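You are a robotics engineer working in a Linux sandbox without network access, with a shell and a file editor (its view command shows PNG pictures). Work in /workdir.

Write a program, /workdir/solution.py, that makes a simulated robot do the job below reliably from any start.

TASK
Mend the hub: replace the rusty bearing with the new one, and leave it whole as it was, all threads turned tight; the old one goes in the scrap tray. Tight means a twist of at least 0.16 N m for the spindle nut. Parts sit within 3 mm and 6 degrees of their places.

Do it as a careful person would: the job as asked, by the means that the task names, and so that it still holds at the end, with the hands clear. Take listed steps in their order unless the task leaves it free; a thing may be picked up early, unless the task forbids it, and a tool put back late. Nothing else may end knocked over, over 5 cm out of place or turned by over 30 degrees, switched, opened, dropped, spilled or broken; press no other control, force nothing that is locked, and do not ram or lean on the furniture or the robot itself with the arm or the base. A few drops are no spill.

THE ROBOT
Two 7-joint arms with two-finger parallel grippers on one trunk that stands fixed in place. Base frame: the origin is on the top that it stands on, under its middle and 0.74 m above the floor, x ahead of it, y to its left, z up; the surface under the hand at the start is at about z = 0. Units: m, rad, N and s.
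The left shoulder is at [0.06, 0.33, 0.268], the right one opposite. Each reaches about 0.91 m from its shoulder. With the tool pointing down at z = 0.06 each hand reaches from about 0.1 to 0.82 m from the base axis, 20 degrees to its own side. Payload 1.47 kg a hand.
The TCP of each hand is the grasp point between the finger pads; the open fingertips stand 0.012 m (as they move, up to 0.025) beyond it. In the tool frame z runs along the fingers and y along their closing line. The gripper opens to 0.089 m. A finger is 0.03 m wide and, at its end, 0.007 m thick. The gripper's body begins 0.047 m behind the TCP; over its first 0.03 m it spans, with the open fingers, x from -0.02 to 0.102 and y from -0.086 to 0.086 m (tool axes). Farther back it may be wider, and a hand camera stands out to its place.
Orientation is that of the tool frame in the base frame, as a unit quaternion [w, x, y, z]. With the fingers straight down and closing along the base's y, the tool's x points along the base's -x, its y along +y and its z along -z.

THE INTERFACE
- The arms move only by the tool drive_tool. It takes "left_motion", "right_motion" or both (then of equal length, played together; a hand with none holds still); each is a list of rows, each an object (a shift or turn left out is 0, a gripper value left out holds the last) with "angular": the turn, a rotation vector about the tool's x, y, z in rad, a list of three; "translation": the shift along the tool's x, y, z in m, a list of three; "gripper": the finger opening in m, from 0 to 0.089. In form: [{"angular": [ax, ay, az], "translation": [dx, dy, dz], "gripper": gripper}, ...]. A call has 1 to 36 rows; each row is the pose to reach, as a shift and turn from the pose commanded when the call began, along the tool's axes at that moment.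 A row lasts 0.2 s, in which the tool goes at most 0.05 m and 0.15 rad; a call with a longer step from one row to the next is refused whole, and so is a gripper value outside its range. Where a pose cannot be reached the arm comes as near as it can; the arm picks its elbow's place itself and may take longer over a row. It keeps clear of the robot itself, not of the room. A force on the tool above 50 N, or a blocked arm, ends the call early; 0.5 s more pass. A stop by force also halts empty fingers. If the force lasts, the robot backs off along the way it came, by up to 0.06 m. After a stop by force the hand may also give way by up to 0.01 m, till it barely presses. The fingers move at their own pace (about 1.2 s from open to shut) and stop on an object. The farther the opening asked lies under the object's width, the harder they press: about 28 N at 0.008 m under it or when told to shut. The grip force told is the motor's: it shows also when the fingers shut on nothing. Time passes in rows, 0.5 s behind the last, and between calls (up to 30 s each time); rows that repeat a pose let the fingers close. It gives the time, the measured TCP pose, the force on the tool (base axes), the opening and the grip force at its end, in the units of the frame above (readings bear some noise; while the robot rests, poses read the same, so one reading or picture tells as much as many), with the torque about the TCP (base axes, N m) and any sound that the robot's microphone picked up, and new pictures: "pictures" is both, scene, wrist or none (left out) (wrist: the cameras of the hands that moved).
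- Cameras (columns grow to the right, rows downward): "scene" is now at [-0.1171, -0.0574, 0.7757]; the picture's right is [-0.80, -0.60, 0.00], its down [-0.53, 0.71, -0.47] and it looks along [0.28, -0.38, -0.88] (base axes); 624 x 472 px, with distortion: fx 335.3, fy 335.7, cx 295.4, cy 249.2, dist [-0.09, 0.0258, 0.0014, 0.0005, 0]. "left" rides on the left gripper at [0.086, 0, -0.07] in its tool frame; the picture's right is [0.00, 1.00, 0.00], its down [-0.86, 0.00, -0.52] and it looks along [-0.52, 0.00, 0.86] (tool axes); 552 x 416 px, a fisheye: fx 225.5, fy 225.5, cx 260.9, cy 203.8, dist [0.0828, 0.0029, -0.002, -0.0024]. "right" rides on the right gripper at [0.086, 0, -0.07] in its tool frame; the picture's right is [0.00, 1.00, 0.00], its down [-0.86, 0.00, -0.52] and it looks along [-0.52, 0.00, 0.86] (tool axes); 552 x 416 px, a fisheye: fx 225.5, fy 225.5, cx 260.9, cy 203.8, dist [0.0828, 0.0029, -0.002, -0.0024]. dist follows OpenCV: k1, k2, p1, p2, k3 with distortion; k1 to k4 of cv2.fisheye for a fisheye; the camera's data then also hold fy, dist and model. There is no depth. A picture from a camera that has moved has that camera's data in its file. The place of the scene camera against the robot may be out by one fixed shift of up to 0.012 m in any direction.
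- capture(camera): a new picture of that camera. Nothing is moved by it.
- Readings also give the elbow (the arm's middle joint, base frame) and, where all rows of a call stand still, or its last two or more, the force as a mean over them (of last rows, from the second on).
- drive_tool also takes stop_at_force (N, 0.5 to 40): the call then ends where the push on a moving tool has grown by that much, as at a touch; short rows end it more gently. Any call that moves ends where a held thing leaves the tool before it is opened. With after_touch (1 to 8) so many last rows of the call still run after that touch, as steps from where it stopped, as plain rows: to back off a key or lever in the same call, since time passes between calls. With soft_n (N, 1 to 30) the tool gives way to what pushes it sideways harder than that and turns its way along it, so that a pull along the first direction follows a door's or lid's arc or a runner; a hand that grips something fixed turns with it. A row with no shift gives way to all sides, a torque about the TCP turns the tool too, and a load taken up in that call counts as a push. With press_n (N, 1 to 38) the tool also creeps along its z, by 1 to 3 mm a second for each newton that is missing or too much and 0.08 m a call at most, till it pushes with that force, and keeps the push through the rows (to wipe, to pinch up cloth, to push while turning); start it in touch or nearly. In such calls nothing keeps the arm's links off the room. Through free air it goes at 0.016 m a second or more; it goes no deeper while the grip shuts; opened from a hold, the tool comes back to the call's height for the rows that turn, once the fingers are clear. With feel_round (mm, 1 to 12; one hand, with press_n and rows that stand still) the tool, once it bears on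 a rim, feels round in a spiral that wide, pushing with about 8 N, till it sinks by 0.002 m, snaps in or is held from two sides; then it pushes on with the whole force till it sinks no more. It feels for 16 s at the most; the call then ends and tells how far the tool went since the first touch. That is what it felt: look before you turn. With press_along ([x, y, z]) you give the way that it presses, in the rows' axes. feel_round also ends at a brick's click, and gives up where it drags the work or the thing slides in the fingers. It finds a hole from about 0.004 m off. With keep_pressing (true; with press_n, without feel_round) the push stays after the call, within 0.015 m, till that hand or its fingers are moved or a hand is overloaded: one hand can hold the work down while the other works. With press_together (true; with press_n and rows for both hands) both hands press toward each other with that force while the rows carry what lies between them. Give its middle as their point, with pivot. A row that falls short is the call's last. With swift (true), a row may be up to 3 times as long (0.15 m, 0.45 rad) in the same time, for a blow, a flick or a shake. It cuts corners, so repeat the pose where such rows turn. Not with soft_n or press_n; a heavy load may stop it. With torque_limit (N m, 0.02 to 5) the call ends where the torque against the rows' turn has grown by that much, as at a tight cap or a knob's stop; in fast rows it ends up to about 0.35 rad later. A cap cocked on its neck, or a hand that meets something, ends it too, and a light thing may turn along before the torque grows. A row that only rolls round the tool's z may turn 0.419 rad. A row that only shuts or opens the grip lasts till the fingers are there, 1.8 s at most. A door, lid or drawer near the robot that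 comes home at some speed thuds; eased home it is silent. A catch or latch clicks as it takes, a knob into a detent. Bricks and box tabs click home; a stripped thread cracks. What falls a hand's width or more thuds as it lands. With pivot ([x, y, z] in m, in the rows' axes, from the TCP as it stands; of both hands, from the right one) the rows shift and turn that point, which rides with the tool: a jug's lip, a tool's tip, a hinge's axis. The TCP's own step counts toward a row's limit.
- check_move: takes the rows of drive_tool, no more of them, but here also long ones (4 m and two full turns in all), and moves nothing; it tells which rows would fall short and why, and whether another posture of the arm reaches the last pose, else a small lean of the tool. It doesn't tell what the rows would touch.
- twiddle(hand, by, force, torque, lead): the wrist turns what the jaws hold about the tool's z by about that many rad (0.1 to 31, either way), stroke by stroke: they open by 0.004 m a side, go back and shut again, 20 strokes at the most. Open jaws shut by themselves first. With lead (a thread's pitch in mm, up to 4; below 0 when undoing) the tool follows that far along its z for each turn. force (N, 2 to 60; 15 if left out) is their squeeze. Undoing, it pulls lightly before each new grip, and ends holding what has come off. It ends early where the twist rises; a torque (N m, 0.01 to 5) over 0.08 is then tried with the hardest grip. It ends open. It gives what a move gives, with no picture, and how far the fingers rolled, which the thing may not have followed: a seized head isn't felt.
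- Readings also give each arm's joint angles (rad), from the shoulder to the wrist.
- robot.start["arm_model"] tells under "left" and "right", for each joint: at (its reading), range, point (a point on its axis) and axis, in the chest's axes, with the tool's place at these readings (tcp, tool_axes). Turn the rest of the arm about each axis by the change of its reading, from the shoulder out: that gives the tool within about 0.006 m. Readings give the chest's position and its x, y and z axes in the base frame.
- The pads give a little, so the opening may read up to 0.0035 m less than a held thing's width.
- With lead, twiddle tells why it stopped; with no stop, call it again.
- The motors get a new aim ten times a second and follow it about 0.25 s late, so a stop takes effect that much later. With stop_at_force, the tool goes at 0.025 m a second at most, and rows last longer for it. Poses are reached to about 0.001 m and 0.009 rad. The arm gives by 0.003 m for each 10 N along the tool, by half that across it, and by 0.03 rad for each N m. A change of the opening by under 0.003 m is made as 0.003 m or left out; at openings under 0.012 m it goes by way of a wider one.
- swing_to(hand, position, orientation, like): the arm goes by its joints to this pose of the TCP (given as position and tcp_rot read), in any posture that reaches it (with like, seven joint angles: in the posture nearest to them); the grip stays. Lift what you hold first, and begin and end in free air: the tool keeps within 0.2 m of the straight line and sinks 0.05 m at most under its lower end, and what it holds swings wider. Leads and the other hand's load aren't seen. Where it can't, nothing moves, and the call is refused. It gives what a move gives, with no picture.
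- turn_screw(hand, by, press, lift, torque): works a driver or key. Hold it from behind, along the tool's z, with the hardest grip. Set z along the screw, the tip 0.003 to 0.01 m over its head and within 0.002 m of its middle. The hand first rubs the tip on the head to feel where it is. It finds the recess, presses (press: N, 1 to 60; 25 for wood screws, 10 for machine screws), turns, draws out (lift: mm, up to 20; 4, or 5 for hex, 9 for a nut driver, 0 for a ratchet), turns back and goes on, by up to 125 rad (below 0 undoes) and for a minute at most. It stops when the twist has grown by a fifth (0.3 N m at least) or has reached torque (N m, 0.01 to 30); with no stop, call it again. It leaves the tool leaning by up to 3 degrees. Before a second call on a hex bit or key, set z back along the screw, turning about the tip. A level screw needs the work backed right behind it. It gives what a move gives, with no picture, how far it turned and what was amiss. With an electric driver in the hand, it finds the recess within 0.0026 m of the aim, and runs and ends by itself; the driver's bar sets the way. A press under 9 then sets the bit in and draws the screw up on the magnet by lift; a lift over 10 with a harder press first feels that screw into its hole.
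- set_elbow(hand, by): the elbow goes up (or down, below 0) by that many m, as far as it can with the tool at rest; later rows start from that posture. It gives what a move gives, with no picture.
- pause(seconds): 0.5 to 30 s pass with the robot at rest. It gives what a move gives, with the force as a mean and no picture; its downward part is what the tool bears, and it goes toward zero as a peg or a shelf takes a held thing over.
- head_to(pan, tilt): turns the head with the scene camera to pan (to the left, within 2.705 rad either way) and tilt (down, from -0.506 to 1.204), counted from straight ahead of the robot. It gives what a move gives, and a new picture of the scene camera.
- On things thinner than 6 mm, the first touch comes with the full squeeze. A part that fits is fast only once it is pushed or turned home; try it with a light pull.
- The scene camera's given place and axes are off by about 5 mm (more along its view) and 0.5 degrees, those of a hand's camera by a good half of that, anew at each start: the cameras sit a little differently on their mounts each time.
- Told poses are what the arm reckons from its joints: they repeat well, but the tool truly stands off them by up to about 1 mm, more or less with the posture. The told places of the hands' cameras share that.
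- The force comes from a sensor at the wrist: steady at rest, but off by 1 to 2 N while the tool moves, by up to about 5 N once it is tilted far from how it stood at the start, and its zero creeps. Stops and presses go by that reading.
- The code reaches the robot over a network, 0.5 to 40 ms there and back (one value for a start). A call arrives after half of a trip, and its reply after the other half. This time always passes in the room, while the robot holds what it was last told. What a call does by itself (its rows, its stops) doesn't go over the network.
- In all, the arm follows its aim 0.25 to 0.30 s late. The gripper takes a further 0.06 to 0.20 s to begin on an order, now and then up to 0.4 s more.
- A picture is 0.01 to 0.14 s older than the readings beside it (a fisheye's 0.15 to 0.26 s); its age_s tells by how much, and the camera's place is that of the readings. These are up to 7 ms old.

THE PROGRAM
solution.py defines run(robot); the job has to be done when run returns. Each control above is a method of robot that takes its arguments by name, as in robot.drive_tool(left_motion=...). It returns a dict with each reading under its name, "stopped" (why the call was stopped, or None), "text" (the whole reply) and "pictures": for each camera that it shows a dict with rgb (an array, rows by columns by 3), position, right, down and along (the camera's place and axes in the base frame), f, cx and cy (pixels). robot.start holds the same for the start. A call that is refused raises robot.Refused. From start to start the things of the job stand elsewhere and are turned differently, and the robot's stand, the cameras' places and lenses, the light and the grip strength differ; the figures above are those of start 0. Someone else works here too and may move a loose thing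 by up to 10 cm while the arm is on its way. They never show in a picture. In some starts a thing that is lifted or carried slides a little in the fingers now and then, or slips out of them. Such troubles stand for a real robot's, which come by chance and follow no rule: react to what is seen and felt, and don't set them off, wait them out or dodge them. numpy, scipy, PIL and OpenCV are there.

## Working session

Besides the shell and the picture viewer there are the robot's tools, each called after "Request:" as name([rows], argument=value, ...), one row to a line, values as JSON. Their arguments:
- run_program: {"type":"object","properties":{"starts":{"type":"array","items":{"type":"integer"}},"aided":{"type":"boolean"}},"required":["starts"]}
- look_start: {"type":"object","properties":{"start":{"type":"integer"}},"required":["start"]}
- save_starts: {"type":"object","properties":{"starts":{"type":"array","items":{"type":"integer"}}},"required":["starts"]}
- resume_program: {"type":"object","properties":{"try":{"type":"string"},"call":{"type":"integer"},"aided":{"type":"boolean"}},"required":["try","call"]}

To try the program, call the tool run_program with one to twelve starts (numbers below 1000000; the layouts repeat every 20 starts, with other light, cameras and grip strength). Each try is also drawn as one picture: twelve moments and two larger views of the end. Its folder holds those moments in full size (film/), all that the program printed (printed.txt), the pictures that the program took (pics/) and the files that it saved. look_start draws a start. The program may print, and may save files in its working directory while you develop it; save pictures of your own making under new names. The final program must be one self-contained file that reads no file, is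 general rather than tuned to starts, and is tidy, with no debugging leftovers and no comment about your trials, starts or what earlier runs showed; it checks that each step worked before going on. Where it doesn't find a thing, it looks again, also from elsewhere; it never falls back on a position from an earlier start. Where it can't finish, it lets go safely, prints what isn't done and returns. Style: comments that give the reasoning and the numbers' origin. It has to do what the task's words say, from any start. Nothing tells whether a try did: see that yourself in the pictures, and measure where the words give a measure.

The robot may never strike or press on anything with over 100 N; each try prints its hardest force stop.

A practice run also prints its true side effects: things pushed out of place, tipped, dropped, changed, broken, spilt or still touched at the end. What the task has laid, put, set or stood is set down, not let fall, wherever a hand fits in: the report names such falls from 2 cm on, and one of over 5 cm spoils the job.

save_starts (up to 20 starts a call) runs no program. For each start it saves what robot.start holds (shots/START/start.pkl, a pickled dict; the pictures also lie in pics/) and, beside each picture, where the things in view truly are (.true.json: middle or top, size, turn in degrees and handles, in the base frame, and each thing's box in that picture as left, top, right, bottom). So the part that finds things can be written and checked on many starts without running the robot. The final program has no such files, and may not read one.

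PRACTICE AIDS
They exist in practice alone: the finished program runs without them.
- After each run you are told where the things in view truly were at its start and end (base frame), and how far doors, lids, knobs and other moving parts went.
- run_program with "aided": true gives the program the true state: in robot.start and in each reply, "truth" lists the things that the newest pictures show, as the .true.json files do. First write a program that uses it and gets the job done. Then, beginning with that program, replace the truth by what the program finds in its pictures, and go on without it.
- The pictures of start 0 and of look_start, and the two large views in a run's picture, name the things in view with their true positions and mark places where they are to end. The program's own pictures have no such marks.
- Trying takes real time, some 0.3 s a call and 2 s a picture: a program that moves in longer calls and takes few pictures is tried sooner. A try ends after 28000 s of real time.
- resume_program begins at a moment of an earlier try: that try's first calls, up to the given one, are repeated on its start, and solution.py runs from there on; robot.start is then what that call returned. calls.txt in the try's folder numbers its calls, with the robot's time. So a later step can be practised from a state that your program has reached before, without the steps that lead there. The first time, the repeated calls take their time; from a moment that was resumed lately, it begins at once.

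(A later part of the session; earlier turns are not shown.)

```bash
cd /workdir && cat src/b_motion.py
```

```text
# ---------------------------------------------------------------------------------------------
# What is known of the bench
# ---------------------------------------------------------------------------------------------

# Gaps that the arms keep: about twice the error of what is known of each obstacle.
GAP_PART, GAP_LEAFLET, GAP_TRUNK = 0.004, 0.014, 0.010
GAP_ARM = 0.024     # the controller keeps two links 0.024 to 0.033 m apart, as these spheres measure it
GAP_COLUMN = 0.139  # and it keeps a wrist's axis 0.135 m from the other arm's upright part
GAP_JOINT = 0.2     # nearer to a joint's limit the arm swings its elbow about
STRETCHED = 0.35    # the elbow's angle when the arm is at its longest
AMPLE = 0.02        # more room than this beyond those gaps makes a move no better


def beyond(first, second):
    """Distance from a solid, given the signed distances from two square sets of its faces."""
    return np.hypot(np.maximum(first, 0), np.maximum(second, 0)) + np.minimum(np.maximum(first, second), 0)


def sphere_gap(centres, radii, others):
    """The least gap between each posture's spheres and some fixed spheres."""
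    square = (centres ** 2).sum(-1)[..., None] - 2 * centres @ others[:, :3].T + (others[:, :3] ** 2).sum(-1)
    return ((np.sqrt(np.maximum(square, 0)) - others[:, 3]).min(-1) - radii).min(-1)


def square_gap(points, xy, turn):
    """How far points lie from a square's middle, measured square to its sides."""
    return np.abs(turned(points[..., :2] - xy, -turn)).max(-1)


class Bench:
    def __init__(self):
        self.normals = self.edges = None    # the bench top is where normals @ xy < edges
        self.fence = None                   # how far the arms may go along each normal
        self.hub = self.plate = None        # xy of the spindle, and the turn of its plate
        self.tray = self.leaflet = None     # x, y and turn; the leaflet's is of its front edge
        self.fitted = [RUSTY, *reversed(STACK)]
        self.loose = {}                     # part: xy
        self.tipped = {}                    # part: its tilt, if it does not stand upright
        self.spin = {}                      # part: a heading that suits the jaws
        self.daring = 0.0                   # the share of the gaps that is given up, where nothing else helps

    def headings(self, part):
        """The headings to grip a loose part with. One that lies on its side is gripped across its axis."""
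        return np.array([self.spin[part]]) if 0 < self.tipped.get(part, 0) < 3 else part.headings(self.spin.get(part))

    def inside(self, xy):
        return (self.edges - xy @ self.normals.T).min(-1)

    def bounds(self):
        """The lowest and highest xy of the bench top, with a margin."""
        middles = self.normals * self.edges[:, None]
        corners = middles + np.roll(middles, 1, 0)
        return corners.min(0) - 0.05, corners.max(0) + 0.05

    def floor(self, xy):
        """The height of what a loose part would lie on."""
        return (TRAY_FLOOR * (square_gap(xy, self.tray[:2], self.tray[2]) < TRAY_HALF)
                + PLATE_FACE * (square_gap(xy, self.hub, self.plate) < PLATE_HALF))

    def leaflet_gap(self, points):
        back, along = np.moveaxis(turned(points[..., :2] - self.leaflet[:2], -self.leaflet[2]), -1, 0)
        z, prop = points[..., 2], LEAFLET_DEPTH - LEAFLET_LEAN
        sheet = (z * LEAFLET_LEAN - back * LEAFLET_TOP) / np.hypot(LEAFLET_LEAN, LEAFLET_TOP)
        rear = (z * prop + (back - LEAFLET_DEPTH) * LEAFLET_TOP) / np.hypot(prop, LEAFLET_TOP)
        return beyond(np.abs(along) - LEAFLET_HALF, np.maximum(np.maximum(sheet, rear), z - LEAFLET_TOP))

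    def gap(self, points, skip=()):
        """How far points are from the things on the bench, less the gaps to be kept."""
        xy, z, margin = points[..., :2], points[..., 2], GAP_PART * (1 - self.daring)
        gap = self.leaflet_gap(points) - GAP_LEAFLET * (1 - self.daring)
        posts = [(at, np.hypot(p.radius, p.height / 2), max(p.height, 2 * p.radius)) if p in self.tipped
                 else (at, p.radius, p.height + TRAY_FLOOR) for p, at in self.loose.items() if p not in skip]
        if self.hub is not None and 'hub' not in skip:
            posts += [(self.hub, 0.016, SPINDLE_TOP), (self.hub, NEW.radius, NEW.seat)]
            posts += [(self.hub, p.radius, p.seat + p.height) for p in self.fitted]
            # To take a part that has fallen on the plate, the fingers must go down to it.
            if not any(self.floor(self.loose[p]) > TRAY_FLOOR for p in skip if p in self.loose):
                gap = np.minimum(gap, beyond(square_gap(xy, self.hub, self.plate) - PLATE_HALF, z - PLATE_TOP) - margin)
        for at, radius, top in posts:
            gap = np.minimum(gap, beyond(norm(xy - at) - radius, z - top) - margin)
        if self.tray is not None:
            wall = np.abs(square_gap(xy, self.tray[:2], self.tray[2]) - (TRAY_HALF - 0.0035)) - 0.0035
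            gap = np.minimum(gap, beyond(wall, z - TRAY_TOP) - margin)
        return gap

    def room(self, centres, radii, skip=()):
        """How much room each posture's spheres have."""
        gap = np.minimum(self.gap(centres, skip), (self.fence - centres[..., :2] @ self.normals.T).min(-1))
        # The bench top is only a limit: fingers do touch it.
        return np.where(centres[..., 2] - radii < -0.004, -1.0, gap - radii).min(-1)

    def floor_gap(self, xy, skip=()):
        """How far places on the bench top are from its edges and from all that stands on it."""
        points = np.concatenate([xy, np.zeros(xy.shape[:-1] + (1,))], -1)
        gaps = [self.gap(points, skip), self.inside(xy) - 0.01, norm(xy[..., None, :] - FEET).min(-1) - FOOT_RADIUS]
        if self.tray is not None:
            gaps.append(square_gap(xy, self.tray[:2], self.tray[2]) - TRAY_HALF)
        return np.minimum.reduce(gaps)


# ---------------------------------------------------------------------------------------------
# Moving an arm
# ---------------------------------------------------------------------------------------------

ROW_SHIFT, ROW_TURN, CALL_ROWS = 0.04, 0.14, 36     # a little under drive_tool's limits
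LEG = 9     # steps in which a route's rise and descent are checked: 3 cm at most


class Arm:
    def __init__(self, robot, name, bench):
        self.robot, self.name, self.bench = robot, name, bench
        self.chain = Chain(robot.start['arm_model'][name], np.array(robot.start['chest position']))
        self.other = None       # the other arm
        self.grip = None        # what the hand holds
        self.rests = None       # postures in which it is out of the other's way, best first
        self.shyness = GAP_ARM  # grows when the controller turns out to want more
        self.read(robot.start)
        self.aim = self.tcp, self.axes      # the commanded pose, which rows count from

    # ----- readings -----

    def read(self, reply):
        def value(key):
            return np.array(reply[f'{self.name}_{key}'])
        self.tcp, self.q = value('position'), value('joint angles')
        self.axes = Rotation.from_quat(np.roll(value('tcp_rot'), -1)).as_matrix()
        self.force, self.torque, self.width = value('force'), value('torque'), float(value('grip_width'))
        self.heard = ' '.join(line for line in reply['text'].splitlines() if line.startswith('heard'))

    @property
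    def pose(self):
        return pose_of(self.tcp, self.axes)

    def body(self, q=None):
        """The whole arm as [x, y, z, radius] spheres."""
        centres, radii = self.chain.spheres(self.q if q is None else q, hand_spheres(self.width))
        return np.c_[centres, radii]

    # ----- planning -----

    def room(self, q, opening=None, grip=None, skip=(), others=None):
        """The room that postures leave, up to AMPLE. Below zero they must not be taken."""
        others = self.other.body() if others is None else others
        hand = hand_spheres(self.width if opening is None else opening)
        centres, radii = self.chain.spheres(q, hand if grip is None else np.r_[hand, grip.spheres()])
        link = np.r_[self.chain.link_of, np.full(len(radii) - len(self.chain.link_of), 7)]
        moving, inner, outer = link >= 2, link <= 2, link >= 5
        room = self.bench.room(centres[..., moving, :], radii[moving], skip)
        trunk, other = (sphere_gap(centres[..., moving, :], radii[moving], fixed) for fixed in (TRUNK, others))
        own = norm(centres[..., outer, None, :] - centres[..., None, inner, :]) - radii[outer, None] - radii[inner]
        joints = np.minimum(np.minimum(q - self.chain.low, self.chain.high - q).min(-1), q[..., 3] - STRETCHED) - GAP_JOINT
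        column = norm(centres[..., link == 6, :2][..., -3:, :] - self.other.chain.base).min(-1) - GAP_COLUMN + GAP_ARM
        terms = [room, trunk - GAP_TRUNK, (np.minimum.reduce([other, column, own.min((-1, -2))]) - self.shyness) * 0.6, joints * 0.06]
        self.terms = terms
        return np.minimum(np.minimum.reduce(terms), AMPLE)

    def rate(self, poses, rise, **how):
        """The room for the hand at each pose and straight above it up to rise, with the other arm at rest."""
        q, miss = self.chain.posture(lifted(poses[..., None, :], np.linspace(0, rise, 2 + int(rise / 0.035))))
        room = self.room(q, others=self.other.body(self.other.rests[0]), **how)
        return np.where(miss < 0.0005, room, -1.0).min(-1)

    def best(self, poses, rise, near=None, **how):
        """The three roomiest of some poses; of equal ones those nearest to a heading, or to the present one."""
        room = self.rate(poses, rise, **how)
        order = np.argsort(0.001 * np.abs(wrap(poses[:, 3] - (self.pose[3] if near is None else near))) - room)[:3]
        if room[order[0]] < 0:
            raise Cramped(f'the {self.name} hand has no room at {poses[0, :2].round(3)}')
        return poses[order[room[order] >= max(0, room[order[0]] - 0.006)]]

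    def routes(self, goals, height):
        """Ways to each goal: up to a height, across (straight or in a bow) and down."""
        start, goals = self.pose, goals.copy()
        # Turn the way that keeps the last joint from its limit.
        swept = wrap(bearing_of(goals[:, :2] - self.chain.base) - bearing_of(start[:2] - self.chain.base))
        rolled = self.chain.side * (self.q[6] - self.chain.posture(goals)[0][:, 6])
        goals[:, 3] += 2 * np.pi * np.round((start[3] + swept + rolled - goals[:, 3]) / (2 * np.pi))
        far = np.abs(goals - start).max(0)
        along = np.linspace(0, 1, 3 + int(max(np.hypot(*far[:2]) / 0.018, far[3:].max() / 0.12)))[:, None]
        routes, index = [], []
        for bow in (0, 0.2, -0.2, 0.45, -0.45) if np.hypot(*far[:2]) > 0.08 else (0,):
            for i, goal in enumerate(goals):
                across = start + along * (goal - start)
                across[:, :2] += bow * np.sin(np.pi * along) * turned(goal[:2] - start[:2], np.pi / 2)
                across[:, 2] = max(height, goal[2])
                routes.append(np.r_[np.linspace(start, across[0], LEG, endpoint=False), across,
                                    np.linspace(across[-1], goal, LEG + 1)[1:]])
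                index.append(i)
        return np.array(routes), np.array(index)

    def follow(self, routes):
        """The postures that the arm will take along routes from where it is, and whether it can follow."""
        q, postures, follows = np.tile(self.q, (len(routes), 1)), [], True
        for step in routes.swapaxes(0, 1):
            before, (q, miss) = q, self.chain.solve(q, step, 3)
            follows &= (miss < 0.001) & (np.abs(q - before).max(-1) < 0.6)
            postures.append(q)
        return np.stack(postures, 1), follows

    def plan(self, goals, depth, opening, skip):
        """The lowest roomy route to one of the goals that ends near the plain posture and lets the hand
        sink by depth. Gives the route and the goal's index, or None."""
        wide = self.width if self.grip or opening is None else max(self.width, opening)
        cramped = min(0.0, float(self.room(self.q, wide, self.grip)))
        sinking = np.linspace(0, depth, 2 + int(depth / 0.03))[:, None] * [0, 0, -1, 0, 0]
        plain, low = self.chain.posture(goals)[0], goals[:, 2].min()
        best, best_score = None, -0.001
        for height in [low] + [z for z in (0.10, 0.14, 0.19, 0.25, 0.33) if z > low + 0.015]:
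            routes, index = self.routes(goals, height)
            steps = routes.shape[1]
            q, follows = self.follow(np.concatenate([routes, routes[:, -1:] + sinking], 1))
            follows &= np.abs(q[:, steps] - plain[index]).max(-1) < 0.5
            room = np.c_[self.room(q[:, :steps], wide, self.grip), self.room(q[:, steps:], opening, self.grip, skip)]
            # The hand has to get out of wherever it is.
            room[:, :LEG] = np.where(np.abs(routes[:, :LEG, 2] - self.tcp[2]) < 0.02, AMPLE, room[:, :LEG] - cramped)
            score = np.where(follows, room.min(1), -1) - 1e-4 * np.arange(len(routes))
            i = score.argmax()
            if score[i] > best_score + (0.003 if best else 0):
                best, best_score = (routes[i], index[i]), score[i]
            if best_score > 0.5 * AMPLE:
                break
        return best

    def swing_plan(self, goals, preference=0.5):
        """The postures to swing through to one of some goal postures, the first ones preferred.
        This is the shortest clear path among postures above both ends and all around the base."""
        ends = [self.pose] + [pose_of(*self.chain.tool_at(q)[:2]) for q in goals[:3]]
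        poses = [lifted(end, rise) for end in ends for rise in (0.0, 0.05, 0.11, 0.2)]
        poses += [[*(self.chain.base + reach * unit(toward)), z, toward + roll, 0] for toward in np.arange(-2.8, 3, 0.4)
                  for reach, z in ((0.3, 0.25), (0.48, 0.22), (0.22, 0.35), (0.4, 0.42)) for roll in (0, 1.6, -1.6)]
        between, miss = self.chain.posture(np.array(poses))
        nodes = np.r_[[self.q], goals, between[(miss < 0.0005) & (self.room(between, grip=self.grip) > 0)]]
        cramped = np.minimum(0, self.room(nodes, grip=self.grip))
        lengths = 0.5 + norm((nodes[:, None] - nodes) * [1, 1, 1, 0.7, 0.4, 0.4, 0.2])
        lengths[:, cramped < -0.003] = np.inf
        checked = np.zeros(lengths.shape, bool)
        for patience in np.linspace(1, 0, 1000) ** 2:    # the longer the search, the sooner any goal will do
            cost, before = dijkstra(lengths, indices=0, return_predecessors=True)
            path = [1 + np.argmin(cost[1:1 + len(goals)] + patience * preference * np.arange(len(goals)))]
            if np.isinf(cost[path[0]]):
                break
            while path[0]:
                path.insert(0, before[path[0]])
            legs = [(a, b) for a, b in zip(path, path[1:]) if not checked[a, b]]
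            if not legs:
                return nodes[path[1:]], path[-1] - 1
            for a, b in legs:
                share = np.linspace(0, 1, 4 + int(lengths[a, b] / 0.06))
                room = self.room(nodes[a] + share[:, None] * (nodes[b] - nodes[a]), grip=self.grip)
                checked[a, b] = checked[b, a] = True
                if (room < np.interp(share, [0, 0.3, 0.7, 1], [cramped[a], 0, 0, cramped[b]]) - 0.001).any():
                    lengths[a, b] = lengths[b, a] = np.inf
        raise Cramped(f'the {self.name} arm finds no clear way')

    # ----- driving -----

    def take_in(self, reply, aim):
        """Read the reply to a move toward an aim, and raise what went wrong. Gives why the move was stopped."""
        self.read(reply)
        stopped, short = reply['stopped'] or '', 'out of reach' in reply['text']
        self.aim = (self.tcp, self.axes) if stopped or short else aim
        if self.grip and (self.width < self.grip.part.width - 0.007 or 'left the tool' in stopped):
            part, self.grip = self.grip.part, None
            raise Dropped(part)
        if short:
            self.shyness += 0.003 * ('would meet' in reply['text'])
            raise Trouble(f'the {self.name} arm fell short of its aim')
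        if stopped and 'asked' not in stopped and 'left the tool' not in stopped:
            raise Trouble(f'the {self.name} arm was {stopped}')
        return stopped

    def drive(self, poses, **options):
        """Play one row for each (tcp, axes) or (tcp, axes, opening). True if a touch or a twist ended it."""
        for first in range(0, len(poses), CALL_ROWS):
            chunk, (origin, frame) = poses[first:first + CALL_ROWS], self.aim
            rows = [dict(translation=((pose[0] - origin) @ frame).tolist(), angular=rotvec(frame.T @ pose[1]).tolist(),
                         **({'gripper': float(pose[2])} if len(pose) > 2 else {})) for pose in chunk]
            stopped = self.take_in(self.robot.drive_tool(**{f'{self.name}_motion': rows}, **options), chunk[-1][:2])
            # 'A held thing left the tool' is also said when bare fingertips come off what they pressed on.
            if 'asked' in stopped or (stopped and self.line_to(*chunk[-1][:2], **options)):
                return True
        return False

    def line_to(self, tcp, axes, step=ROW_SHIFT, turn=ROW_TURN, hold=0, **options):
        origin, frame = self.aim
        vector = rotvec(frame.T @ axes)
        count = max(1, int(np.ceil(max(norm(tcp - origin) / step, norm(vector) / turn))))
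        poses = [(origin + (tcp - origin) * t, frame @ rotation(vector * t)) for t in np.arange(1, count + 1) / count]
        return self.drive(poses + poses[-1:] * hold, **options)

    def line(self, pose, **options):
        """Go straight to a pose."""
        return self.line_to(pose[:3], hand_axes(pose[3], pose[4]), **options)

    def jaws(self, opening):
        self.drive([(*self.aim, opening)])

    def close(self, grip):
        """Close the jaws with their full force, and check that they are on the part."""
        self.jaws(grip.part.width - 0.012)
        # The pads' give takes up to 3.5 mm off the reading.
        if not -0.0035 < self.width - grip.part.width < 0.0015:
            width = self.width
            self.jaws(grip.opening)
            raise Trouble(f'the jaws closed to {width:.4f} m, which is not the {grip.part.name}')
        self.grip = grip

    def release(self):
        opening, self.grip = self.grip.opening, None
        self.jaws(opening)

    def travel(self, goals, depth=0.0, opening=None, skip=()):
        """Go clear of everything to one of the goals, from which the hand must be able to sink by depth
        with that opening. Gives the goal that it went to."""
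        plan = self.plan(goals, depth, opening, skip)
        if plan is None:
            postures, index = self.swing_plan(self.chain.posture(goals)[0])
            self.swing(postures)
            plan = goals[[index] * (2 * LEG + 1)], index
        route, index = plan
        # Equal rows along each leg, and one more at its end so that the corner is not cut.
        poses, pace = [], 0.7 if self.grip else 1.0
        for leg in route[:LEG + 1], route[LEG:-LEG], route[-LEG - 1:]:
            steps = np.diff(leg, axis=0)
            time = np.r_[0, np.cumsum(np.maximum(norm(steps[:, :3]) / ROW_SHIFT, norm(steps[:, 3:]) / ROW_TURN))] / pace
            if time[-1] > 0.05:
                at = np.r_[np.linspace(0, time[-1], 1 + int(np.ceil(time[-1])))[1:], time[-1]]
                poses += list(np.stack([np.interp(at, time, column) for column in leg.T], -1))
        jaws = () if opening is None or self.grip else (opening,)
        self.drive([(p[:3], hand_axes(p[3], p[4]), *jaws) for p in poses or route[-1:]])
        return goals[index]

    def swing(self, postures):
        """Go through postures by the joints. The controller picks its own way between two postures, so the
        pieces are short. It refuses one on which the tool would stray or a held part tip; then half of it does."""
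        for goal in postures:
            start, done = self.q, 0.0
            piece = 1 / (1 + int(np.abs((goal - start) * [2, 2, 2, 2, 1.5, 1.5, 1]).max()))
            while done < 0.999:
                q = start + (goal - start) * min(1.0, done + piece)
                tcp, axes, _ = self.chain.tool_at(q)
                quaternion = np.roll(Rotation.from_matrix(axes).as_quat(), 1)
                try:
                    reply = self.robot.swing_to(hand=self.name, position=tcp.tolist(), orientation=quaternion.tolist(),
                                                like=q.tolist())
                except self.robot.Refused as refusal:
                    if piece < 0.05:
                        raise Trouble(f'the {self.name} arm cannot swing: {refusal}')
                    piece /= 2
                else:
                    self.take_in(reply, (tcp, axes))
                    done += piece

    def choose_rests(self, busy):
        """Rank folded postures with the hand high up by how clear they keep of the other arm's way to
        the places 'busy'. The upper arm stands upright, so joints 1 and 3 can turn the bulge of the
        shoulder one way and the forearm another."""
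        shoulder, forearm = (a.ravel() for a in np.meshgrid(np.arange(-2.7, 2.8, 0.3), np.arange(-2.7, 1.0, 0.3)))
        q = np.tile([0.0, 0, 0, 0.95, 0, np.pi - 0.95, 0], (len(shoulder), 1))
        q[:, 0], q[:, 2] = shoulder, forearm - shoulder
        q = q[self.room(q, others=self.other.body()[:4]) > 0.005]
        if not len(q):
            raise Cramped(f'the {self.name} arm has no place to rest')
        centres, radii = self.chain.spheres(q, hand_spheres(self.width))
        way = np.linspace(self.other.chain.base, busy, 6).reshape(-1, 2)
        gap = norm(centres[:, :, None, :2] - way).min(-1) - radii
        cost = np.exp(-gap / 0.07)[:, 6:].sum(1) + 0.01 * np.abs(q - self.q)[:, [0, 2]].sum(1)
        self.rests = q[np.argsort(cost)[:12]]

    def rest(self):
        """Get out of the other arm's way."""
        if np.abs(self.rests[0] - self.q).max() > 0.1:
            postures, index = self.swing_plan(self.rests, preference=10.0)
            self.swing(postures)
            self.rests = np.roll(self.rests, -index, 0)
            self.rests[0] = self.q      # the controller may have put the elbow a little elsewhere

    # ----- working along the vertical -----

    def touch(self, pose, rise, step=0.002, force=2.5):
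        """Go slowly to a pose lifted by rise. True if something was touched on the way."""
        return self.line(lifted(pose, rise), step=step, stop_at_force=force)

    def strain(self, pose, way, zero):
        """Push down (way 1) or pull up (way -1) along the vertical of a pose, by 4 N more at each step,
        and yield the force after each. A loaded arm also sags sideways and tips, which would jam a close
        fit: that much is asked for the other way, and the hand gives way to what side force is left."""
        give, xy, z = self.chain.give(self.q), pose[:2], self.aim[0][2]
        while True:
            load = self.force - zero
            ahead = load[2] + 2.5 * way if abs(load[2]) > 1.5 else 0.0
            xy = np.clip(xy + 0.0001 * load[:2], pose[:2] - 0.003, pose[:2] + 0.003)
            z -= 4.0 * way * give[2]
            self.drive([(np.r_[xy - give[:2] * ahead, z], rotation(-give[3:] * ahead) @ hand_axes(pose[3], pose[4]))] * 2)
            yield way * (self.force[2] - zero[2])

    def wring(self, pose, push, angle, spiral=0.0):
        """Turn the held part to and fro about its upright axis, under a light push. While it turns, friction
        acts along the turn, so a ring that would wedge under a straight push sinks. A spiral adds a circle
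        of that radius, to find a hole."""
        axes = hand_axes(pose[3], pose[4])
        lever = axes @ self.grip.foot
        foot = np.r_[pose[:2], self.tcp[2] - push * self.chain.give(self.q)[2]] + lever
        poses = []
        for phase in np.arange(1, 9) * np.pi / 4:
            turn = rotation(UP * angle * np.sin(phase))
            poses.append((foot + np.r_[unit(phase), 0] * spiral * (phase < 6) - turn @ lever, turn @ axes))
        self.drive(poses)

    def ease(self, pose):
        """Take the load off after strain(), staying where the hand has got to."""
        self.line(np.r_[self.tcp, pose[3:]], step=0.01)
```

```bash
cd /workdir && sed -n 1,330p src/e_job.py
```

```text
# ---------------------------------------------------------------------------------------------
# The job
# ---------------------------------------------------------------------------------------------

LOOK_HEIGHT = 0.085     # of the fingertips for a look at a loose part: above the tallest one
HOVER = 0.008           # of a part's foot above the spindle's end
LEAN_BACK = -1.2        # as far as the hand can lean, camera up, with its palm clear of the bench
TRIES = 8               # at each step
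FORCE_LIMIT = 40.0      # push fits take up to 35 N; the robot stops at 50 N
TWIST = 0.26            # the 0.16 N m asked for, and enough more to cover the sensor's noise and creep
# For pressing a part home: the jaws' opening, and the height on the part at which the fingertips bear.
# At 18 mm the fingers' links stand straight, so the push does not spread them. The hub body's rim is
# too narrow for them: they bear on its shoulder instead, closed round its neck.
PRESSES = {BODY: (0.049, 0.054), OUTER: (0.028, OUTER.height), RETAINER: (0.018, RETAINER.height), CAP: (0.0, CAP.height)}
# Where to try a part next when it catches on an edge of the spindle.
RETRIES = np.r_[np.zeros((2, 2)), ring(0.0013, 0, 4)[:, :2], turned(ring(0.0025, 0, 6)[:, :2], 0.4)]


def overhead(xy):
    """Poses for a look from above."""
    return np.array([[*xy, HUB_LOOK, heading, 0] for heading in HEADINGS])


class Job:
    def __init__(self, robot):
        self.bench = Bench()
        self.arms = [Arm(robot, name, self.bench) for name in ('left', 'right')]
        self.arms[0].other, self.arms[1].other = self.arms[::-1]
        self.eyes = Eyes(robot, self.arms, self.bench)
        self.worker = self.active = None    # the arm that works on the hub, and the one now in use
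        self.home = self.sweep = None       # the worker's heading over the hub, and its stroke on the nut
        self.studs = None                   # a heading between the wheel studs as they stood at first
        self.kept = {}                      # part: the spot kept free for it
        self.lanes = np.zeros((0, 4))       # spheres kept free for a leaning hand
        self.shunned = []                   # spots that the held part has failed to get to
        self.lost = None                    # a part that has to be looked for
        self.tries = 0                      # that have failed at the present step

    # ----- choosing arms, grips and places -----

    def use(self, arm):
        if arm is not self.active:
            arm.other.rest()
            self.active = arm
        return arm

    def choose_worker(self):
        """The arm with the most room at the hub, and the middle and length of its strokes on the nut."""
        bench, choices = self.bench, []
        for arm in self.arms:
            arm.choose_rests(np.array([bench.hub, bench.tray[:2], *bench.loose.values()]))
        for arm in self.arms:
            away = bench.hub - arm.chain.base
            body = self.room_at_hub(arm, grip_on(BODY), BODY.headings(bench.plate)).max()
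            nut = self.room_at_hub(arm, grip_on(NUT), HEADINGS)
            for flats in 2, 1:
                # To either side, in steps of 15 degrees: half a stroke, and up to 30 degrees to meet the flats.
                span = 2 * flats + 2
                for heading, room in zip(HEADINGS, np.min([np.roll(nut, k) for k in range(-span, span + 1)], 0)):
                    # Of equal ones: long strokes, the last joint and the reach near their middles.
                    strain = abs(wrap(heading - bearing_of(away))) + 5 * abs(norm(away) - 0.47) - 5 * flats
                    choices.append((min(room, body) - 0.001 * strain, min(room, body), arm, heading, flats * np.pi / 3))
        _, room, self.worker, self.home, self.sweep = max(choices, key=lambda choice: (choice[1] >= 0, choice[0]))
        if room < 0:
            raise Cramped('neither arm has room to work on the hub')

    def room_at_hub(self, arm, grip, headings):
        poses = grip.pose(self.bench.hub, grip.part.seat, headings)
        return arm.rate(poses, self.clearing(grip.part), opening=grip.opening, skip=('hub',))

    @staticmethod
    def clearing(part):
        """How far a part must rise from its seat to be clear of the hub."""
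        return (RETAINER.seat + RETAINER.height if part is CAP else SPINDLE_TOP) + HOVER - part.seat

    @staticmethod
    def room_on_bench(arm, grip, xy, headings=HEADINGS):
        """The room to take or leave a part at places xy, for each heading."""
        xy = np.asarray(xy)[..., None, :]
        poses = grip.pose(xy, grip.drop, np.broadcast_to(headings, xy.shape[:-2] + headings.shape))
        return arm.rate(poses, LOOK_HEIGHT - grip.tips, opening=grip.opening, skip=(grip.part,))

    def room_to_take(self, arm, grip):
        return self.room_on_bench(arm, grip, self.bench.loose[grip.part], self.bench.headings(grip.part)).max()

    def choose_spot(self, part, uses):
        """A free spot near the hub at which each (arm, grip) of 'uses' has room."""
        bench = self.bench
        span = np.arange(-0.7, 0.7, 0.016)
        xy = bench.hub + np.stack(np.meshgrid(span, span), -1).reshape(-1, 2)
        for arm, _ in uses:
            xy = xy[np.abs(norm(xy - arm.chain.base) - 0.48) < 0.3]
        taken = np.r_[self.lanes[:, [0, 1, 3]], np.reshape([(*at, p.radius + 0.01) for p, at in self.kept.items() if p is not part], (-1, 3))]
        gap = np.minimum(bench.floor_gap(xy, skip=(part,)), (norm(xy[:, None] - taken[:, :2]) - taken[:, 2]).min(1, initial=1)) - part.radius
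        xy, gap = xy[gap > 0.008], gap[gap > 0.008]
        # Costs are in metres of carrying. Free bench around a part is worth a longer way, and so is room
        # for the arm. Behind the trunk or the leaflet is far, whatever the distance.
        way = np.dstack([np.linspace(bench.hub, xy, 12, axis=1), np.full((len(xy), 12), 0.05)])
        detour = 0.5 * (bench.leaflet_gap(way).min(1) < 0.02) + 1.0 * (xy[:, 0] < -0.08)
        cost = norm(xy - bench.hub) + 4 * np.maximum(0.04 - gap, 0) + detour
        cost += sum(0.5 * (norm(xy - at) < 0.05) for at in self.shunned)
        best, best_cost = None, np.inf
        for batch in np.array_split(np.argsort(cost), 1 + len(xy) // 24):
            if not len(batch) or cost[batch[0]] > best_cost - 0.02:
                break
            room = np.full(len(batch), 0.012)
            for arm, grip in uses:
                if (room > 0).any():
                    # The second best heading counts, so that the part may end a little off the spot.
                    rooms = self.room_on_bench(arm, grip, xy[batch[room > 0]], HEADINGS[::2])
                    room[room > 0] = np.minimum(room[room > 0], np.sort(rooms, -1)[:, -2])
            total = np.where(room > 0.001, cost[batch] + 20 * (0.012 - room), np.inf)
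            if total.min() < best_cost:
                best, best_cost = xy[batch[total.argmin()]], total.min()
        if best is None:
            raise Cramped(f'there is no free spot for the {part.name}')
        return best

    def ways_to_take(self, part):
        """The arms and grips that have room at a loose part, the best first. An upright hand is best for an
        upright part; a tipped one is righted the better, the farther the hand can lean back afterwards."""
        ways, tilt = [], self.bench.tipped.get(part, 0.0)
        for arm in self.arms:
            for lean in (0.0, 0.35, NEW_GRIP.lean, -0.25):
                grip = grip_on(part, lean, tilt)
                room, handicap = self.room_to_take(arm, grip), (bool(lean) != bool(tilt)) + (lean < 0) + (arm is not self.worker)
                ways.append((min(room, 0.008) - 0.002 * handicap, room, arm, grip))
        return [(arm, grip) for _, room, arm, grip in sorted(ways, key=lambda way: -way[0]) if room >= 0]

    def keep_room(self):
        """Before the bench fills up, keep free what the exchange of the bearings and the hub body need."""
        bench, arm = self.bench, self.worker
        fitted, bench.fitted = bench.fitted, []
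        try:
            self.keep_lane(NEW_GRIP, bench.hub, NEW.seat, self.room_at_hub(arm, NEW_GRIP, HEADINGS))
            room = self.room_on_bench(arm, NEW_GRIP, bench.loose[NEW])
            self.keep_lane(NEW_GRIP, bench.loose[NEW], 0.0, room)
            uses = [(arm.other, grip_on(RUSTY))] * (not self.tray_poses(arm, RUSTY_GRIP)[1].max() > 0)
            if room.max() < 0.002:
                uses += self.ways_to_take(NEW)[:1]
            if uses:
                spot = self.kept[NEW] = self.choose_spot(NEW, [(arm, NEW_GRIP)] + uses)
                self.keep_lane(NEW_GRIP, spot, 0.0, self.room_on_bench(arm, NEW_GRIP, spot))
        finally:
            bench.fitted = fitted
        self.kept[BODY] = self.choose_spot(BODY, [(arm, grip_on(BODY))])

    def keep_lane(self, grip, xy, foot_z, rooms):
        pose = grip.pose(xy, foot_z, HEADINGS[(rooms + 0.1 * (np.roll(rooms, 1) + np.roll(rooms, -1)).clip(-0.01)).argmax()])
        hand = hand_spheres(grip.opening)
        hand = np.c_[hand[:, :3] @ hand_axes(pose[3], pose[4]).T + pose[:3], hand[:, 3]]
        self.lanes = np.r_[self.lanes, hand[hand[:, 2] - hand[:, 3] < BODY.height + 0.01]]

    # ----- on the bench -----

    def find(self, part):
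        """Look for a loose part from above its last place, and then wherever the head sees something unknown."""
        bench, last, best = self.bench, self.bench.loose[part], 0.0

        def places():
            yield last
            self.active.rest()
            yield from self.eyes.strays(self.eyes.sweep(), last, 0.5, 2 * part.radius, skip=(part,))
        for xy in places():
            arm = next((arm for arm in (self.worker, self.worker.other) if arm.rate(overhead(xy), 0.0).max() > 0), None)
            if arm:
                self.use(arm).travel(arm.best(overhead(xy), 0.0), opening=0.089)
                best = max(best, self.eyes.spot(self.eyes.look(arm), part, xy, max(best, SEEN)))
            if best > SURE:
                return
        if not best:
            raise Lost(part, 'is not to be found')

    def pick(self, arm, grip):
        """Look at a loose part from close by, and take it if it lies as expected. Gives whether it was taken."""
        part, bench, eyes = grip.part, self.bench, self.eyes
        expected, rise, free = bench.loose[part], LOOK_HEIGHT - grip.tips, dict(opening=grip.opening, skip=(part,))
        poses = self.use(arm).best(grip.pose(expected, 0.0, bench.headings(part)), rise, **free)
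        heading = arm.travel(lifted(poses, rise), depth=rise, **free)[3]
        view = eyes.look(arm)
        if not eyes.spot(view, part, expected):
            raise Lost(part)
        xy, turn = bench.loose[part], min(wrap(bench.headings(part) - heading), key=abs)
        eyes.review(view, xy, skip=(part,))
        if arm.name not in eyes.sightings and part not in bench.tipped:
            bench.loose[part], _ = eyes.study(arm, Shape([part]), xy, LOOK_HEIGHT + 0.025, heading)
            return False
        pose = grip.pose(xy, bench.floor(xy), heading + turn)
        if (norm(xy - expected) > 0.008 or abs(turn) > 0.15 or bench.tipped.get(part, 0.0) != grip.tilt
                or arm.rate(pose, rise, **free) < -0.003):
            return False
        arm.line(lifted(pose, rise), hold=1)
        if arm.touch(pose, 0.005, step=0.005, force=3):
            raise Trouble(f'the fingers met something beside the {part.name}')
        # On a thin part the told height is not enough: feel for the bench. The tips reach farther as they close.
        if grip.tips < 0.0015 and arm.touch(pose, -0.008, step=0.001, force=2):
            pose[2] = arm.tcp[2] + grip.tips + (tip_reach(part.width) - tip_reach(arm.width)) * np.cos(grip.lean)
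        arm.line(pose, step=0.004, hold=1)
        # The jaws centre the part between them; across them it stays where it was seen.
        off = np.r_[xy - (arm.tcp + arm.axes @ grip.foot)[:2], 0] @ arm.axes * [1, 0, 1]
        arm.close(replace(grip, foot=tuple(grip.foot + off)))
        del bench.loose[part]
        bench.tipped.pop(part, None)
        arm.line(lifted(pose, 0.02), step=0.01)
        if grip.tilt:
            arm.line(lifted(pose, LOOK_HEIGHT))
            arm.grip = arm.grip.leaning(max(grip.lean - grip.tilt, LEAN_BACK))
        return True

    def fetch(self, arm, grip):
        """Get a part into a grip. If it lies tipped, or that grip has no room there, it first goes to a free spot."""
        part = grip.part
        for _ in range(12):
            for holder in self.arms:
                if holder.grip:
                    self.park(holder, then=(arm, grip))
            direct = part not in self.bench.tipped and self.room_to_take(arm, grip) > 0.001
            ways = [(arm, grip)] if direct else self.ways_to_take(part)
            if not ways:
                self.lost = part    # it may have been seen in a wrong place
                raise Cramped(f'no hand has room at the {part.name}')
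            if self.pick(*ways[0]) and ways[0] == (arm, grip):
                return
        raise Trouble(f'the {part.name} does not stay as it is seen')

    def set_down(self, arm, pose):
        """Lower the held part from 15 mm above a pose till it stands, let go and lift the hand off."""
        grip, part = arm.grip, arm.grip.part
        arm.line(lifted(pose, 0.015), step=0.01, hold=1)
        if not arm.touch(pose, -0.012, step=0.0015):
            raise Trouble(f'the {part.name} finds nothing to stand on')
        self.bench.loose[part], self.bench.spin[part] = (arm.tcp + arm.axes @ grip.foot)[:2], pose[3]
        arm.release()
        arm.line(lifted(pose, grip.depth + 0.012), step=0.02)

    def park(self, arm, then=None):
        """Set the held part down on a free spot, where the (arm, grip) 'then' can take it again."""
        grip, part, bench = arm.grip, arm.grip.part, self.bench
        uses = [(self.use(arm), grip)] + [then] * bool(then)
        spot = self.kept.get(NEW if part is RUSTY else part)
        for _ in range(3):
            if (spot is None or self.shunned or bench.floor_gap(spot) < part.radius
                    or min(self.room_on_bench(*use, spot).max() for use in uses) < 0.002):
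                spot = self.choose_spot(NEW if part is RUSTY else part, uses)
            self.shunned.append(spot)
            poses = arm.best(grip.pose(spot, grip.drop, HEADINGS), LOOK_HEIGHT, opening=grip.opening)
            pose = lifted(arm.travel(lifted(poses, 0.04), depth=0.04, opening=grip.opening), -0.04)
            self.eyes.review(self.eyes.look(arm), spot)
            if bench.floor_gap(spot) > part.radius and arm.rate(pose, 0.04, opening=grip.opening) > -0.003:
                self.set_down(arm, pose)
                return self.shunned.clear()
        raise Trouble(f'no spot stays free for the {part.name}')

    # ----- the scrap tray -----

    def tray_poses(self, arm, grip):
        """Poses that hold a part just over the tray's floor, and their room. A part held upright may also
        go in a little tilted, which shifts the wrist by up to 8 cm when the tray is too near or too far."""
        tray, poses = self.bench.tray, []
        for tilt in (0.0,) if grip.lean else (0.0, 0.16, 0.32):
            tilted = replace(grip, lean=grip.lean + tilt)
            foot_z = TRAY_FLOOR + max(tilted.drop, grip.part.radius * np.sin(tilt))
            for shift in (0.0, 0.018) if grip.lean else (0.0,):
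                # A leaning hand has its camera low in front, so it may stand off toward that side.
                poses.append(tilted.pose(tray[:2] + shift * unit(HEADINGS + tray[2]), foot_z, HEADINGS + tray[2]))
        poses = np.concatenate(poses)
        return poses, arm.rate(poses, 0.06, opening=grip.opening, skip=(grip.part,)) - 0.01 * (poses[:, 4] - grip.lean)

    def scrap(self):
        """Bring the rusty bearing from the spindle into the tray, by way of the bench if need be."""
        bench, eyes = self.bench, self.eyes
        if RUSTY in bench.fitted:
            self.take_off(RUSTY)
        for _ in range(5):
            if RUSTY in bench.loose and square_gap(bench.loose[RUSTY], bench.tray[:2], bench.tray[2]) < TRAY_HALF - 0.015:
                return
            arm = next((arm for arm in self.arms if arm.grip), None)
            if arm is None or arm.grip.lean < -0.3 or self.tray_poses(arm, arm.grip)[1].max() < 0:
                arm = max(self.arms, key=lambda arm: self.tray_poses(arm, grip_on(RUSTY))[1].max())
                self.fetch(arm, grip_on(RUSTY))
            poses, room = self.tray_poses(arm, arm.grip)
            if room.max() < 0:
                raise Cramped('no hand has room in the tray')
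            poses, expected = poses[np.argsort(-room)[:3]][np.sort(-room)[:3] <= 0], bench.tray
            pose = lifted(arm.travel(lifted(poses, 0.09), depth=0.09, opening=arm.grip.opening), -0.09)
            if not eyes.spot_tray(eyes.look(arm)):
                eyes.survey_tray(eyes.sweep())
            if norm(bench.tray[:2] - expected[:2]) < 0.007 and abs(wrap(bench.tray[2] - expected[2], np.pi / 2)) < 0.15:
                pose[:2] += bench.tray[:2] - expected[:2]
                self.set_down(arm, pose)
                arm.line(lifted(pose, 0.09))
                if not eyes.spot(eyes.look(arm), RUSTY, bench.loose[RUSTY]):
                    raise Lost(RUSTY)
        raise Trouble('the rusty bearing is not in the tray')

    # ----- on the spindle -----

    def over_spindle(self, grip, rise):
        """Bring the worker's hand over the hub. Gives the heading that it has there."""
        arm, part = self.use(self.worker), grip.part
        poses = grip.pose(self.bench.hub, part.seat, [self.home] if part is NUT else part.headings(self.studs))
        poses = arm.best(poses, rise, near=self.home, opening=grip.opening, skip=('hub',))
        return arm.travel(lifted(poses, rise), depth=rise, opening=grip.opening, skip=('hub',))[3]

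    def check_top(self, part):
        """How far the top part sits above its seat, or None if it is not there. What seems amiss is looked at
        from a second side. The pictures tell the height to 3 mm."""
        arm, rises = self.use(self.worker), []
        for turn in 0.0, 1.0, -1.0:
            if turn or not self.at_hub(arm):
                arm.travel(arm.best(overhead(self.bench.hub), 0.0, near=self.home + turn), opening=0.089)
            rise = self.eyes.rise_of(arm, part)
            if rise is not None and rise < 0.0035:
                return 0.0
            rises += [rise] * (rise is not None)
            if len(rises) > 1:
                break
        return min(rises, default=None)

    def at_hub(self, arm):
        return norm(arm.tcp[:2] - self.bench.hub) < 0.04

    def take_off(self, part):
        """Take the top part off the spindle, and hold it above."""
        arm, bench = self.worker, self.bench
        grip = {RUSTY: RUSTY_GRIP, NEW: replace(RUSTY_GRIP, part=NEW), WASHER: WASHER_GRIP}.get(part, grip_on(part))
        clear = max(self.clearing(part), 0.04)
        self.over_spindle(grip, clear)
```

```bash
cd /workdir && sed -n 331,640p src/e_job.py
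```

```text
        # Before any mishap it is known to be seated. Every third try goes by that too, in case the pictures mislead.
        rise = (self.check_top(part) or 0.0) * bool(self.tries % 3)
        heading = self.over_spindle(grip, clear)
        if part is NUT:
            heading += wrap(bench.spin[NUT] - heading + self.sweep / 2, np.pi / 3) - self.sweep / 2
        pose = grip.pose(bench.hub, part.seat, heading)
        arm.line(lifted(pose, clear), hold=1)
        zero = arm.force
        if arm.touch(pose, rise, step=0.005, force=4):
            raise Trouble(f'the fingers met something beside the {part.name}')
        arm.close(grip)
        if part is NUT:
            pose = self.unscrew(pose, rise)
        self.draw_off(pose, zero)
        bench.fitted.remove(part)
        self.eyes.check_grip(arm)

    def draw_off(self, pose, zero):
        arm, part = self.worker, self.worker.grip.part
        weight = 6.5 if part is BODY else 1.0
        for rise, step in (0.012, 0.0015), (self.clearing(part), 0.004):
            while arm.tcp[2] < pose[2] + rise - 0.002 and arm.touch(pose, rise, step, force=weight + 4):
                start = arm.tcp[2]
                for pull in arm.strain(pose, -1, zero):
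                    if pull > FORCE_LIMIT:
                        arm.ease(pose)
                        arm.release()
                        raise Trouble(f'the {part.name} is stuck')
                    if pull < weight + 2 and arm.tcp[2] > start + 0.003:
                        break

    def stroke(self, pose, angle, **options):
        """Turn the held nut from a pose, following its thread. Gives the pose reached and whether the twist stopped it."""
        end = pose + [0, 0, PITCH * angle / (2 * np.pi), angle, 0]
        stopped = self.worker.line(end, hold=1, **options)
        if stopped:
            end = pose + (end - pose) * wrap(self.worker.pose[3] - pose[3]) / angle
        return end, stopped

    def regrip(self, pose, turn):
        """Let go of the nut, turn the hand back and grip again."""
        arm, grip = self.worker, self.worker.grip
        arm.release()
        pose = pose + [0, 0, 0, turn, 0]
        arm.line(pose, hold=1)
        arm.close(grip)
        return pose

    def unscrew(self, pose, rise):
        """Undo the nut, held at a rise over its seat's pose, till a light pull lifts it. Gives that pose, as turned."""
        arm, seat_z, pose = self.worker, pose[2], lifted(pose, rise)
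        for _ in np.arange(0, 7 * 2 * np.pi, self.sweep):
            pose, blocked = self.stroke(pose, self.sweep, torque_limit=1.0)
            if blocked:
                arm.release()
                raise Trouble('the nut does not turn')
            # The thread is about four turns long, so pulling is of no use before the third.
            if pose[2] - seat_z > 2.9 * PITCH:
                height = arm.tcp[2]
                arm.line(np.r_[pose[:2], height + 0.004, pose[3:]], hold=2)
                if arm.tcp[2] > height + 0.002:
                    return np.r_[pose[:2], seat_z, pose[3:]]
                arm.line(pose)
            pose = self.regrip(pose, -self.sweep)
        arm.release()
        raise Trouble('the nut does not come off')

    def put_on(self):
        """Fit the part that the worker holds."""
        arm, bench, part = self.worker, self.bench, self.worker.grip.part
        rise = self.clearing(part)
        heading = self.over_spindle(arm.grip, rise + 0.012)     # it may have slid down in the fingers
        if part is NUT:
            heading += self.sweep / 2
        for shift in RETRIES:
            self.eyes.check_grip(arm)
            if part is NUT:
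                self.gauge_nut(heading)
            pose = arm.grip.pose(bench.hub + shift, part.seat, heading)
            arm.line(lifted(pose, rise), hold=1)
            zero = arm.force
            if self.slide_on(pose, zero):
                break
            arm.ease(pose)
            self.draw_off(pose, zero)
        else:
            raise Trouble(f'the {part.name} does not go onto the spindle')
        if part is NUT:
            self.screw_on(np.r_[pose[:2], arm.tcp[2] - 0.001, pose[3:]], pose[2])
        arm.release()
        bench.fitted.append(part)
        bench.spin[part] = arm.pose[3]
        arm.line(np.r_[arm.tcp[:2], pose[2] + max(rise, 0.04), arm.pose[3:]], step=0.015)

    def gauge_nut(self, heading):
        """The nut sinks only 4 mm before its thread takes, which is too little to tell by the pictures' height.
        So feel where its foot is, on the spindle's end with the bore to one side."""
        arm = self.worker
        pose = arm.grip.pose(self.bench.hub + 0.006 * unit(heading), SPINDLE_TOP, heading)
        arm.line(lifted(pose, HOVER), hold=1)
        if arm.touch(pose, -0.006):
            arm.grip = replace(arm.grip, foot=tuple(arm.grip.foot + (pose[2] - arm.tcp[2]) * UP @ arm.axes))
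        arm.line(np.r_[pose[:2], arm.tcp[2] + HOVER, pose[3:]])

    def slide_on(self, pose, zero):
        """Lower the held part as far as it goes in the fingers. True if that is far enough."""
        arm, part, shifts = self.worker, self.worker.grip.part, 0
        # The nut comes to rest on its thread, the snap fits on their beads, the hub body on the bearing's rib.
        rest = {NUT: 0.007, RETAINER: 0.001, CAP: 0.001, BODY: 0.007}.get(part, 0.0) + 0.0025
        while arm.touch(pose, -0.005):
            above, load = arm.tcp[2] - pose[2], arm.force - zero
            if above < rest and (above < 0.0025 or norm(load[:2]) < 1.2):
                return True
            if norm(load[:2]) >= 1.2 and shifts < 5:
                # The spindle, or the chamfer at its end, pushes the part toward its axis.
                pose[:2], shifts = pose[:2] + 0.0005 * load[:2] / norm(load[:2]), shifts + 1
                continue
            if above < rest:
                return True
            if part in (NUT, RETAINER, CAP) or part.seat + above > SPINDLE_TOP - 0.002:
                return False
            if part is OUTER and part.seat + above < OUTER.seat + OUTER.height:
                return self.push_in(pose, zero)
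            stalls = 0
            while stalls < 5:
                before = arm.tcp[2]
                arm.wring(pose, 5.0, 0.12 if arm.grip.lean else 0.2, spiral=0.0005 * stalls)
                if arm.tcp[2] - pose[2] < 0.0008 or (arm.tcp[2] < before - 0.001 and abs(arm.force[2] - zero[2]) < 1):
                    break
                stalls = stalls + 1 if arm.tcp[2] > before - 0.0004 else 0
            else:
                return arm.tcp[2] - pose[2] < max(rest, 0.006)      # it may have slid in the fingers
        raise Trouble(f'the {part.name} finds no seat')

    def push_in(self, pose, zero):
        """Push the outer bearing, a sliding fit, as far in as the grip bears. The fingertips do the rest."""
        arm = self.worker
        for push in arm.strain(pose, 1, zero):
            left = arm.tcp[2] - pose[2]
            if left < 0.001 or push > 22:
                arm.ease(pose)
                return left < 0.015

    def screw_on(self, pose, seat_z):
        """Run the held nut down its thread and tighten it."""
        arm = self.worker
        zero = arm.torque[2]
        for _ in np.arange(0, 8 * 2 * np.pi, self.sweep):
            # Slow rows, as the stop comes late and the seat is stiff (1.5 N m / rad).
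            end, seated = self.stroke(pose, -self.sweep, turn=0.085, torque_limit=0.12)
            pose = np.r_[end[:2], max(end[2], seat_z), end[3:]]
            if seated or arm.torque[2] - zero > 0.12:
                for _ in range(25):
                    if arm.torque[2] - zero > TWIST:
                        return
                    pose = pose - [0, 0, 0, 0.02, 0]
                    arm.line(pose, hold=2)
            back = wrap(self.home - pose[3]) + self.sweep / 2
            pose = self.regrip(pose, back - wrap(back, np.pi / 3))
        raise Trouble('the nut does not get tight')

    def press_home(self, part):
        """Press a fitted part down with the ends of the fingers."""
        arm = self.worker
        opening, height = PRESSES[part]
        pose = np.array([*self.bench.hub, part.seat + height + tip_reach(opening), self.home, 0])
        clear, slack = max(0.012, SPINDLE_TOP + 0.006 - part.seat - height), 0.004 * (part is BODY)
        arm.line(lifted(pose, clear + 0.015))
        arm.jaws(opening + slack)
        arm.line(lifted(pose, clear), hold=1)
        zero, home = arm.force, False
        if arm.touch(pose, -0.004):
            if slack:
                arm.line(np.r_[pose[:2], arm.tcp[2] + 0.001, pose[3:]], hold=1)
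                arm.jaws(opening - 0.012)
            for push in arm.strain(pose, 1, zero):
                # A snap fit that takes the whole force in silence, and is down, was home already.
                firm = push > (FORCE_LIMIT if part in (CAP, RETAINER) else 24)
                home = 'snap' in arm.heard or firm and arm.tcp[2] - pose[2] < 0.0012
                if home or push > FORCE_LIMIT:
                    break
            arm.ease(pose)
        left = arm.tcp[2] - pose[2]
        if slack:
            arm.jaws(opening + 0.012)
        arm.line(lifted(pose, clear + 0.015), step=0.015)
        if not home or abs(left) > 0.003:
            raise Trouble(f'the {part.name} is not home')

    # ----- the steps -----

    def prepare(self):
        self.eyes.survey()
        self.choose_worker()
        self.use(self.worker)
        self.eyes.locate_hub(self.worker, self.home)
        self.studs = self.bench.spin[BODY]
        self.keep_room()

    def strip(self, part):
        if part in self.bench.fitted:
            self.take_off(part)
        else:
            self.fetch(self.worker, grip_on(part))      # it was dropped, and may be in the way
        self.park(self.worker)

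    def refit(self, part):
        if part not in self.bench.fitted:
            self.fetch(self.worker, NEW_GRIP if part is NEW else grip_on(part))
            self.put_on()
        # It is on the spindle after a mishap. The close fits only need pressing; others are fitted anew unless seated.
        elif part in (NUT, RETAINER, CAP) or (self.check_top(part) or 0.0) > (0.02 if part in PRESSES else 0.0):
            self.take_off(part)
            self.put_on()
        if part in PRESSES:
            self.press_home(part)
        elif (self.check_top(part) or 0.0) > 0.005:
            raise Trouble(f'the {part.name} sits too high')

    def steps(self):
        yield 'find the hub, the new bearing and the tray', self.prepare, ()
        for part in STACK:
            yield f'take off the {part.name}', self.strip, (part,)
        yield 'put the rusty bearing in the tray', self.scrap, ()
        for part in NEW, *reversed(STACK):
            yield f'fit the {part.name}', self.refit, (part,)

    # ----- mishaps -----

    def attempt(self, step, arguments):
        self.bench.daring = 0.0
        for self.tries in range(TRIES):
            try:
                if self.tries:
                    self.recover()
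                return step(*arguments)
            except Trouble as trouble:
                self.note(trouble)
                if self.tries == TRIES - 1:
                    raise
                print(f'Trying again: {trouble}.')

    def note(self, trouble):
        if isinstance(trouble, Cramped):
            self.bench.daring = min(self.bench.daring + 0.3, 0.9)
        if isinstance(trouble, Lost):
            self.lost = trouble.part
        if isinstance(trouble, Dropped):
            self.bench.fitted = [part for part in self.bench.fitted if part is not self.lost]
            self.bench.loose[self.lost], self.shunned = self.active.tcp[:2], []

    def back_off(self):
        """Get the hand up out of wherever it is. A part that is still on the spindle stays there."""
        arm, bench = self.active, self.bench
        if arm.grip is None and self.lost and arm.width < self.lost.width:
            arm.jaws(self.lost.width + 0.012)
        if arm.grip and self.at_hub(arm) and arm.tcp[2] + (arm.axes @ arm.grip.foot)[2] < SPINDLE_TOP:
            bench.fitted = [part for part in bench.fitted if part is not arm.grip.part] + [arm.grip.part]
            arm.release()
        elif arm.grip and arm.grip.part in bench.fitted:
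            bench.fitted.remove(arm.grip.part)
        pose = pose_of(*arm.aim)
        arm.line(lifted(pose, max(0, (HUB_LOOK if self.at_hub(arm) else 0.11) - pose[2])), step=0.01)

    def recover(self):
        """Back off, and find what was lost: on the spindle or on the bench."""
        bench, part = self.bench, self.lost
        if self.active:
            self.back_off()
        if part and norm(bench.loose[part] - bench.hub) < 0.04 and self.check_top(part) is not None:
            del bench.loose[part]
            bench.fitted.append(part)
        elif part:
            self.find(part)
        self.lost = None

    def withdraw(self):
        """Set down whatever is still held, and take the hand away."""
        arm = self.active
        for move in self.back_off, lambda: arm.grip and self.park(arm), self.let_go, self.back_off, arm.rest:
            try:
                move()
            except (Trouble, arm.robot.Refused) as trouble:
                print(f'While withdrawing: {trouble}.')

    def let_go(self):
        """For want of a free spot, lower a held part onto whatever is under it."""
        arm = self.active
        if arm.grip and arm.touch(arm.pose, -arm.tcp[2], step=0.004):
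            arm.release()


def run(robot):
    job = Job(robot)
    steps = list(job.steps())
    for done, (_, step, arguments) in enumerate(steps):
        try:
            job.attempt(step, arguments)
        except (Trouble, robot.Refused) as trouble:
            print(f'Giving up: {trouble}. Not done: ' + '; '.join(name for name, *_ in steps[done:]) + '.')
            break
    else:
        print('The hub is mended.')
    if job.active:
        job.withdraw()
```

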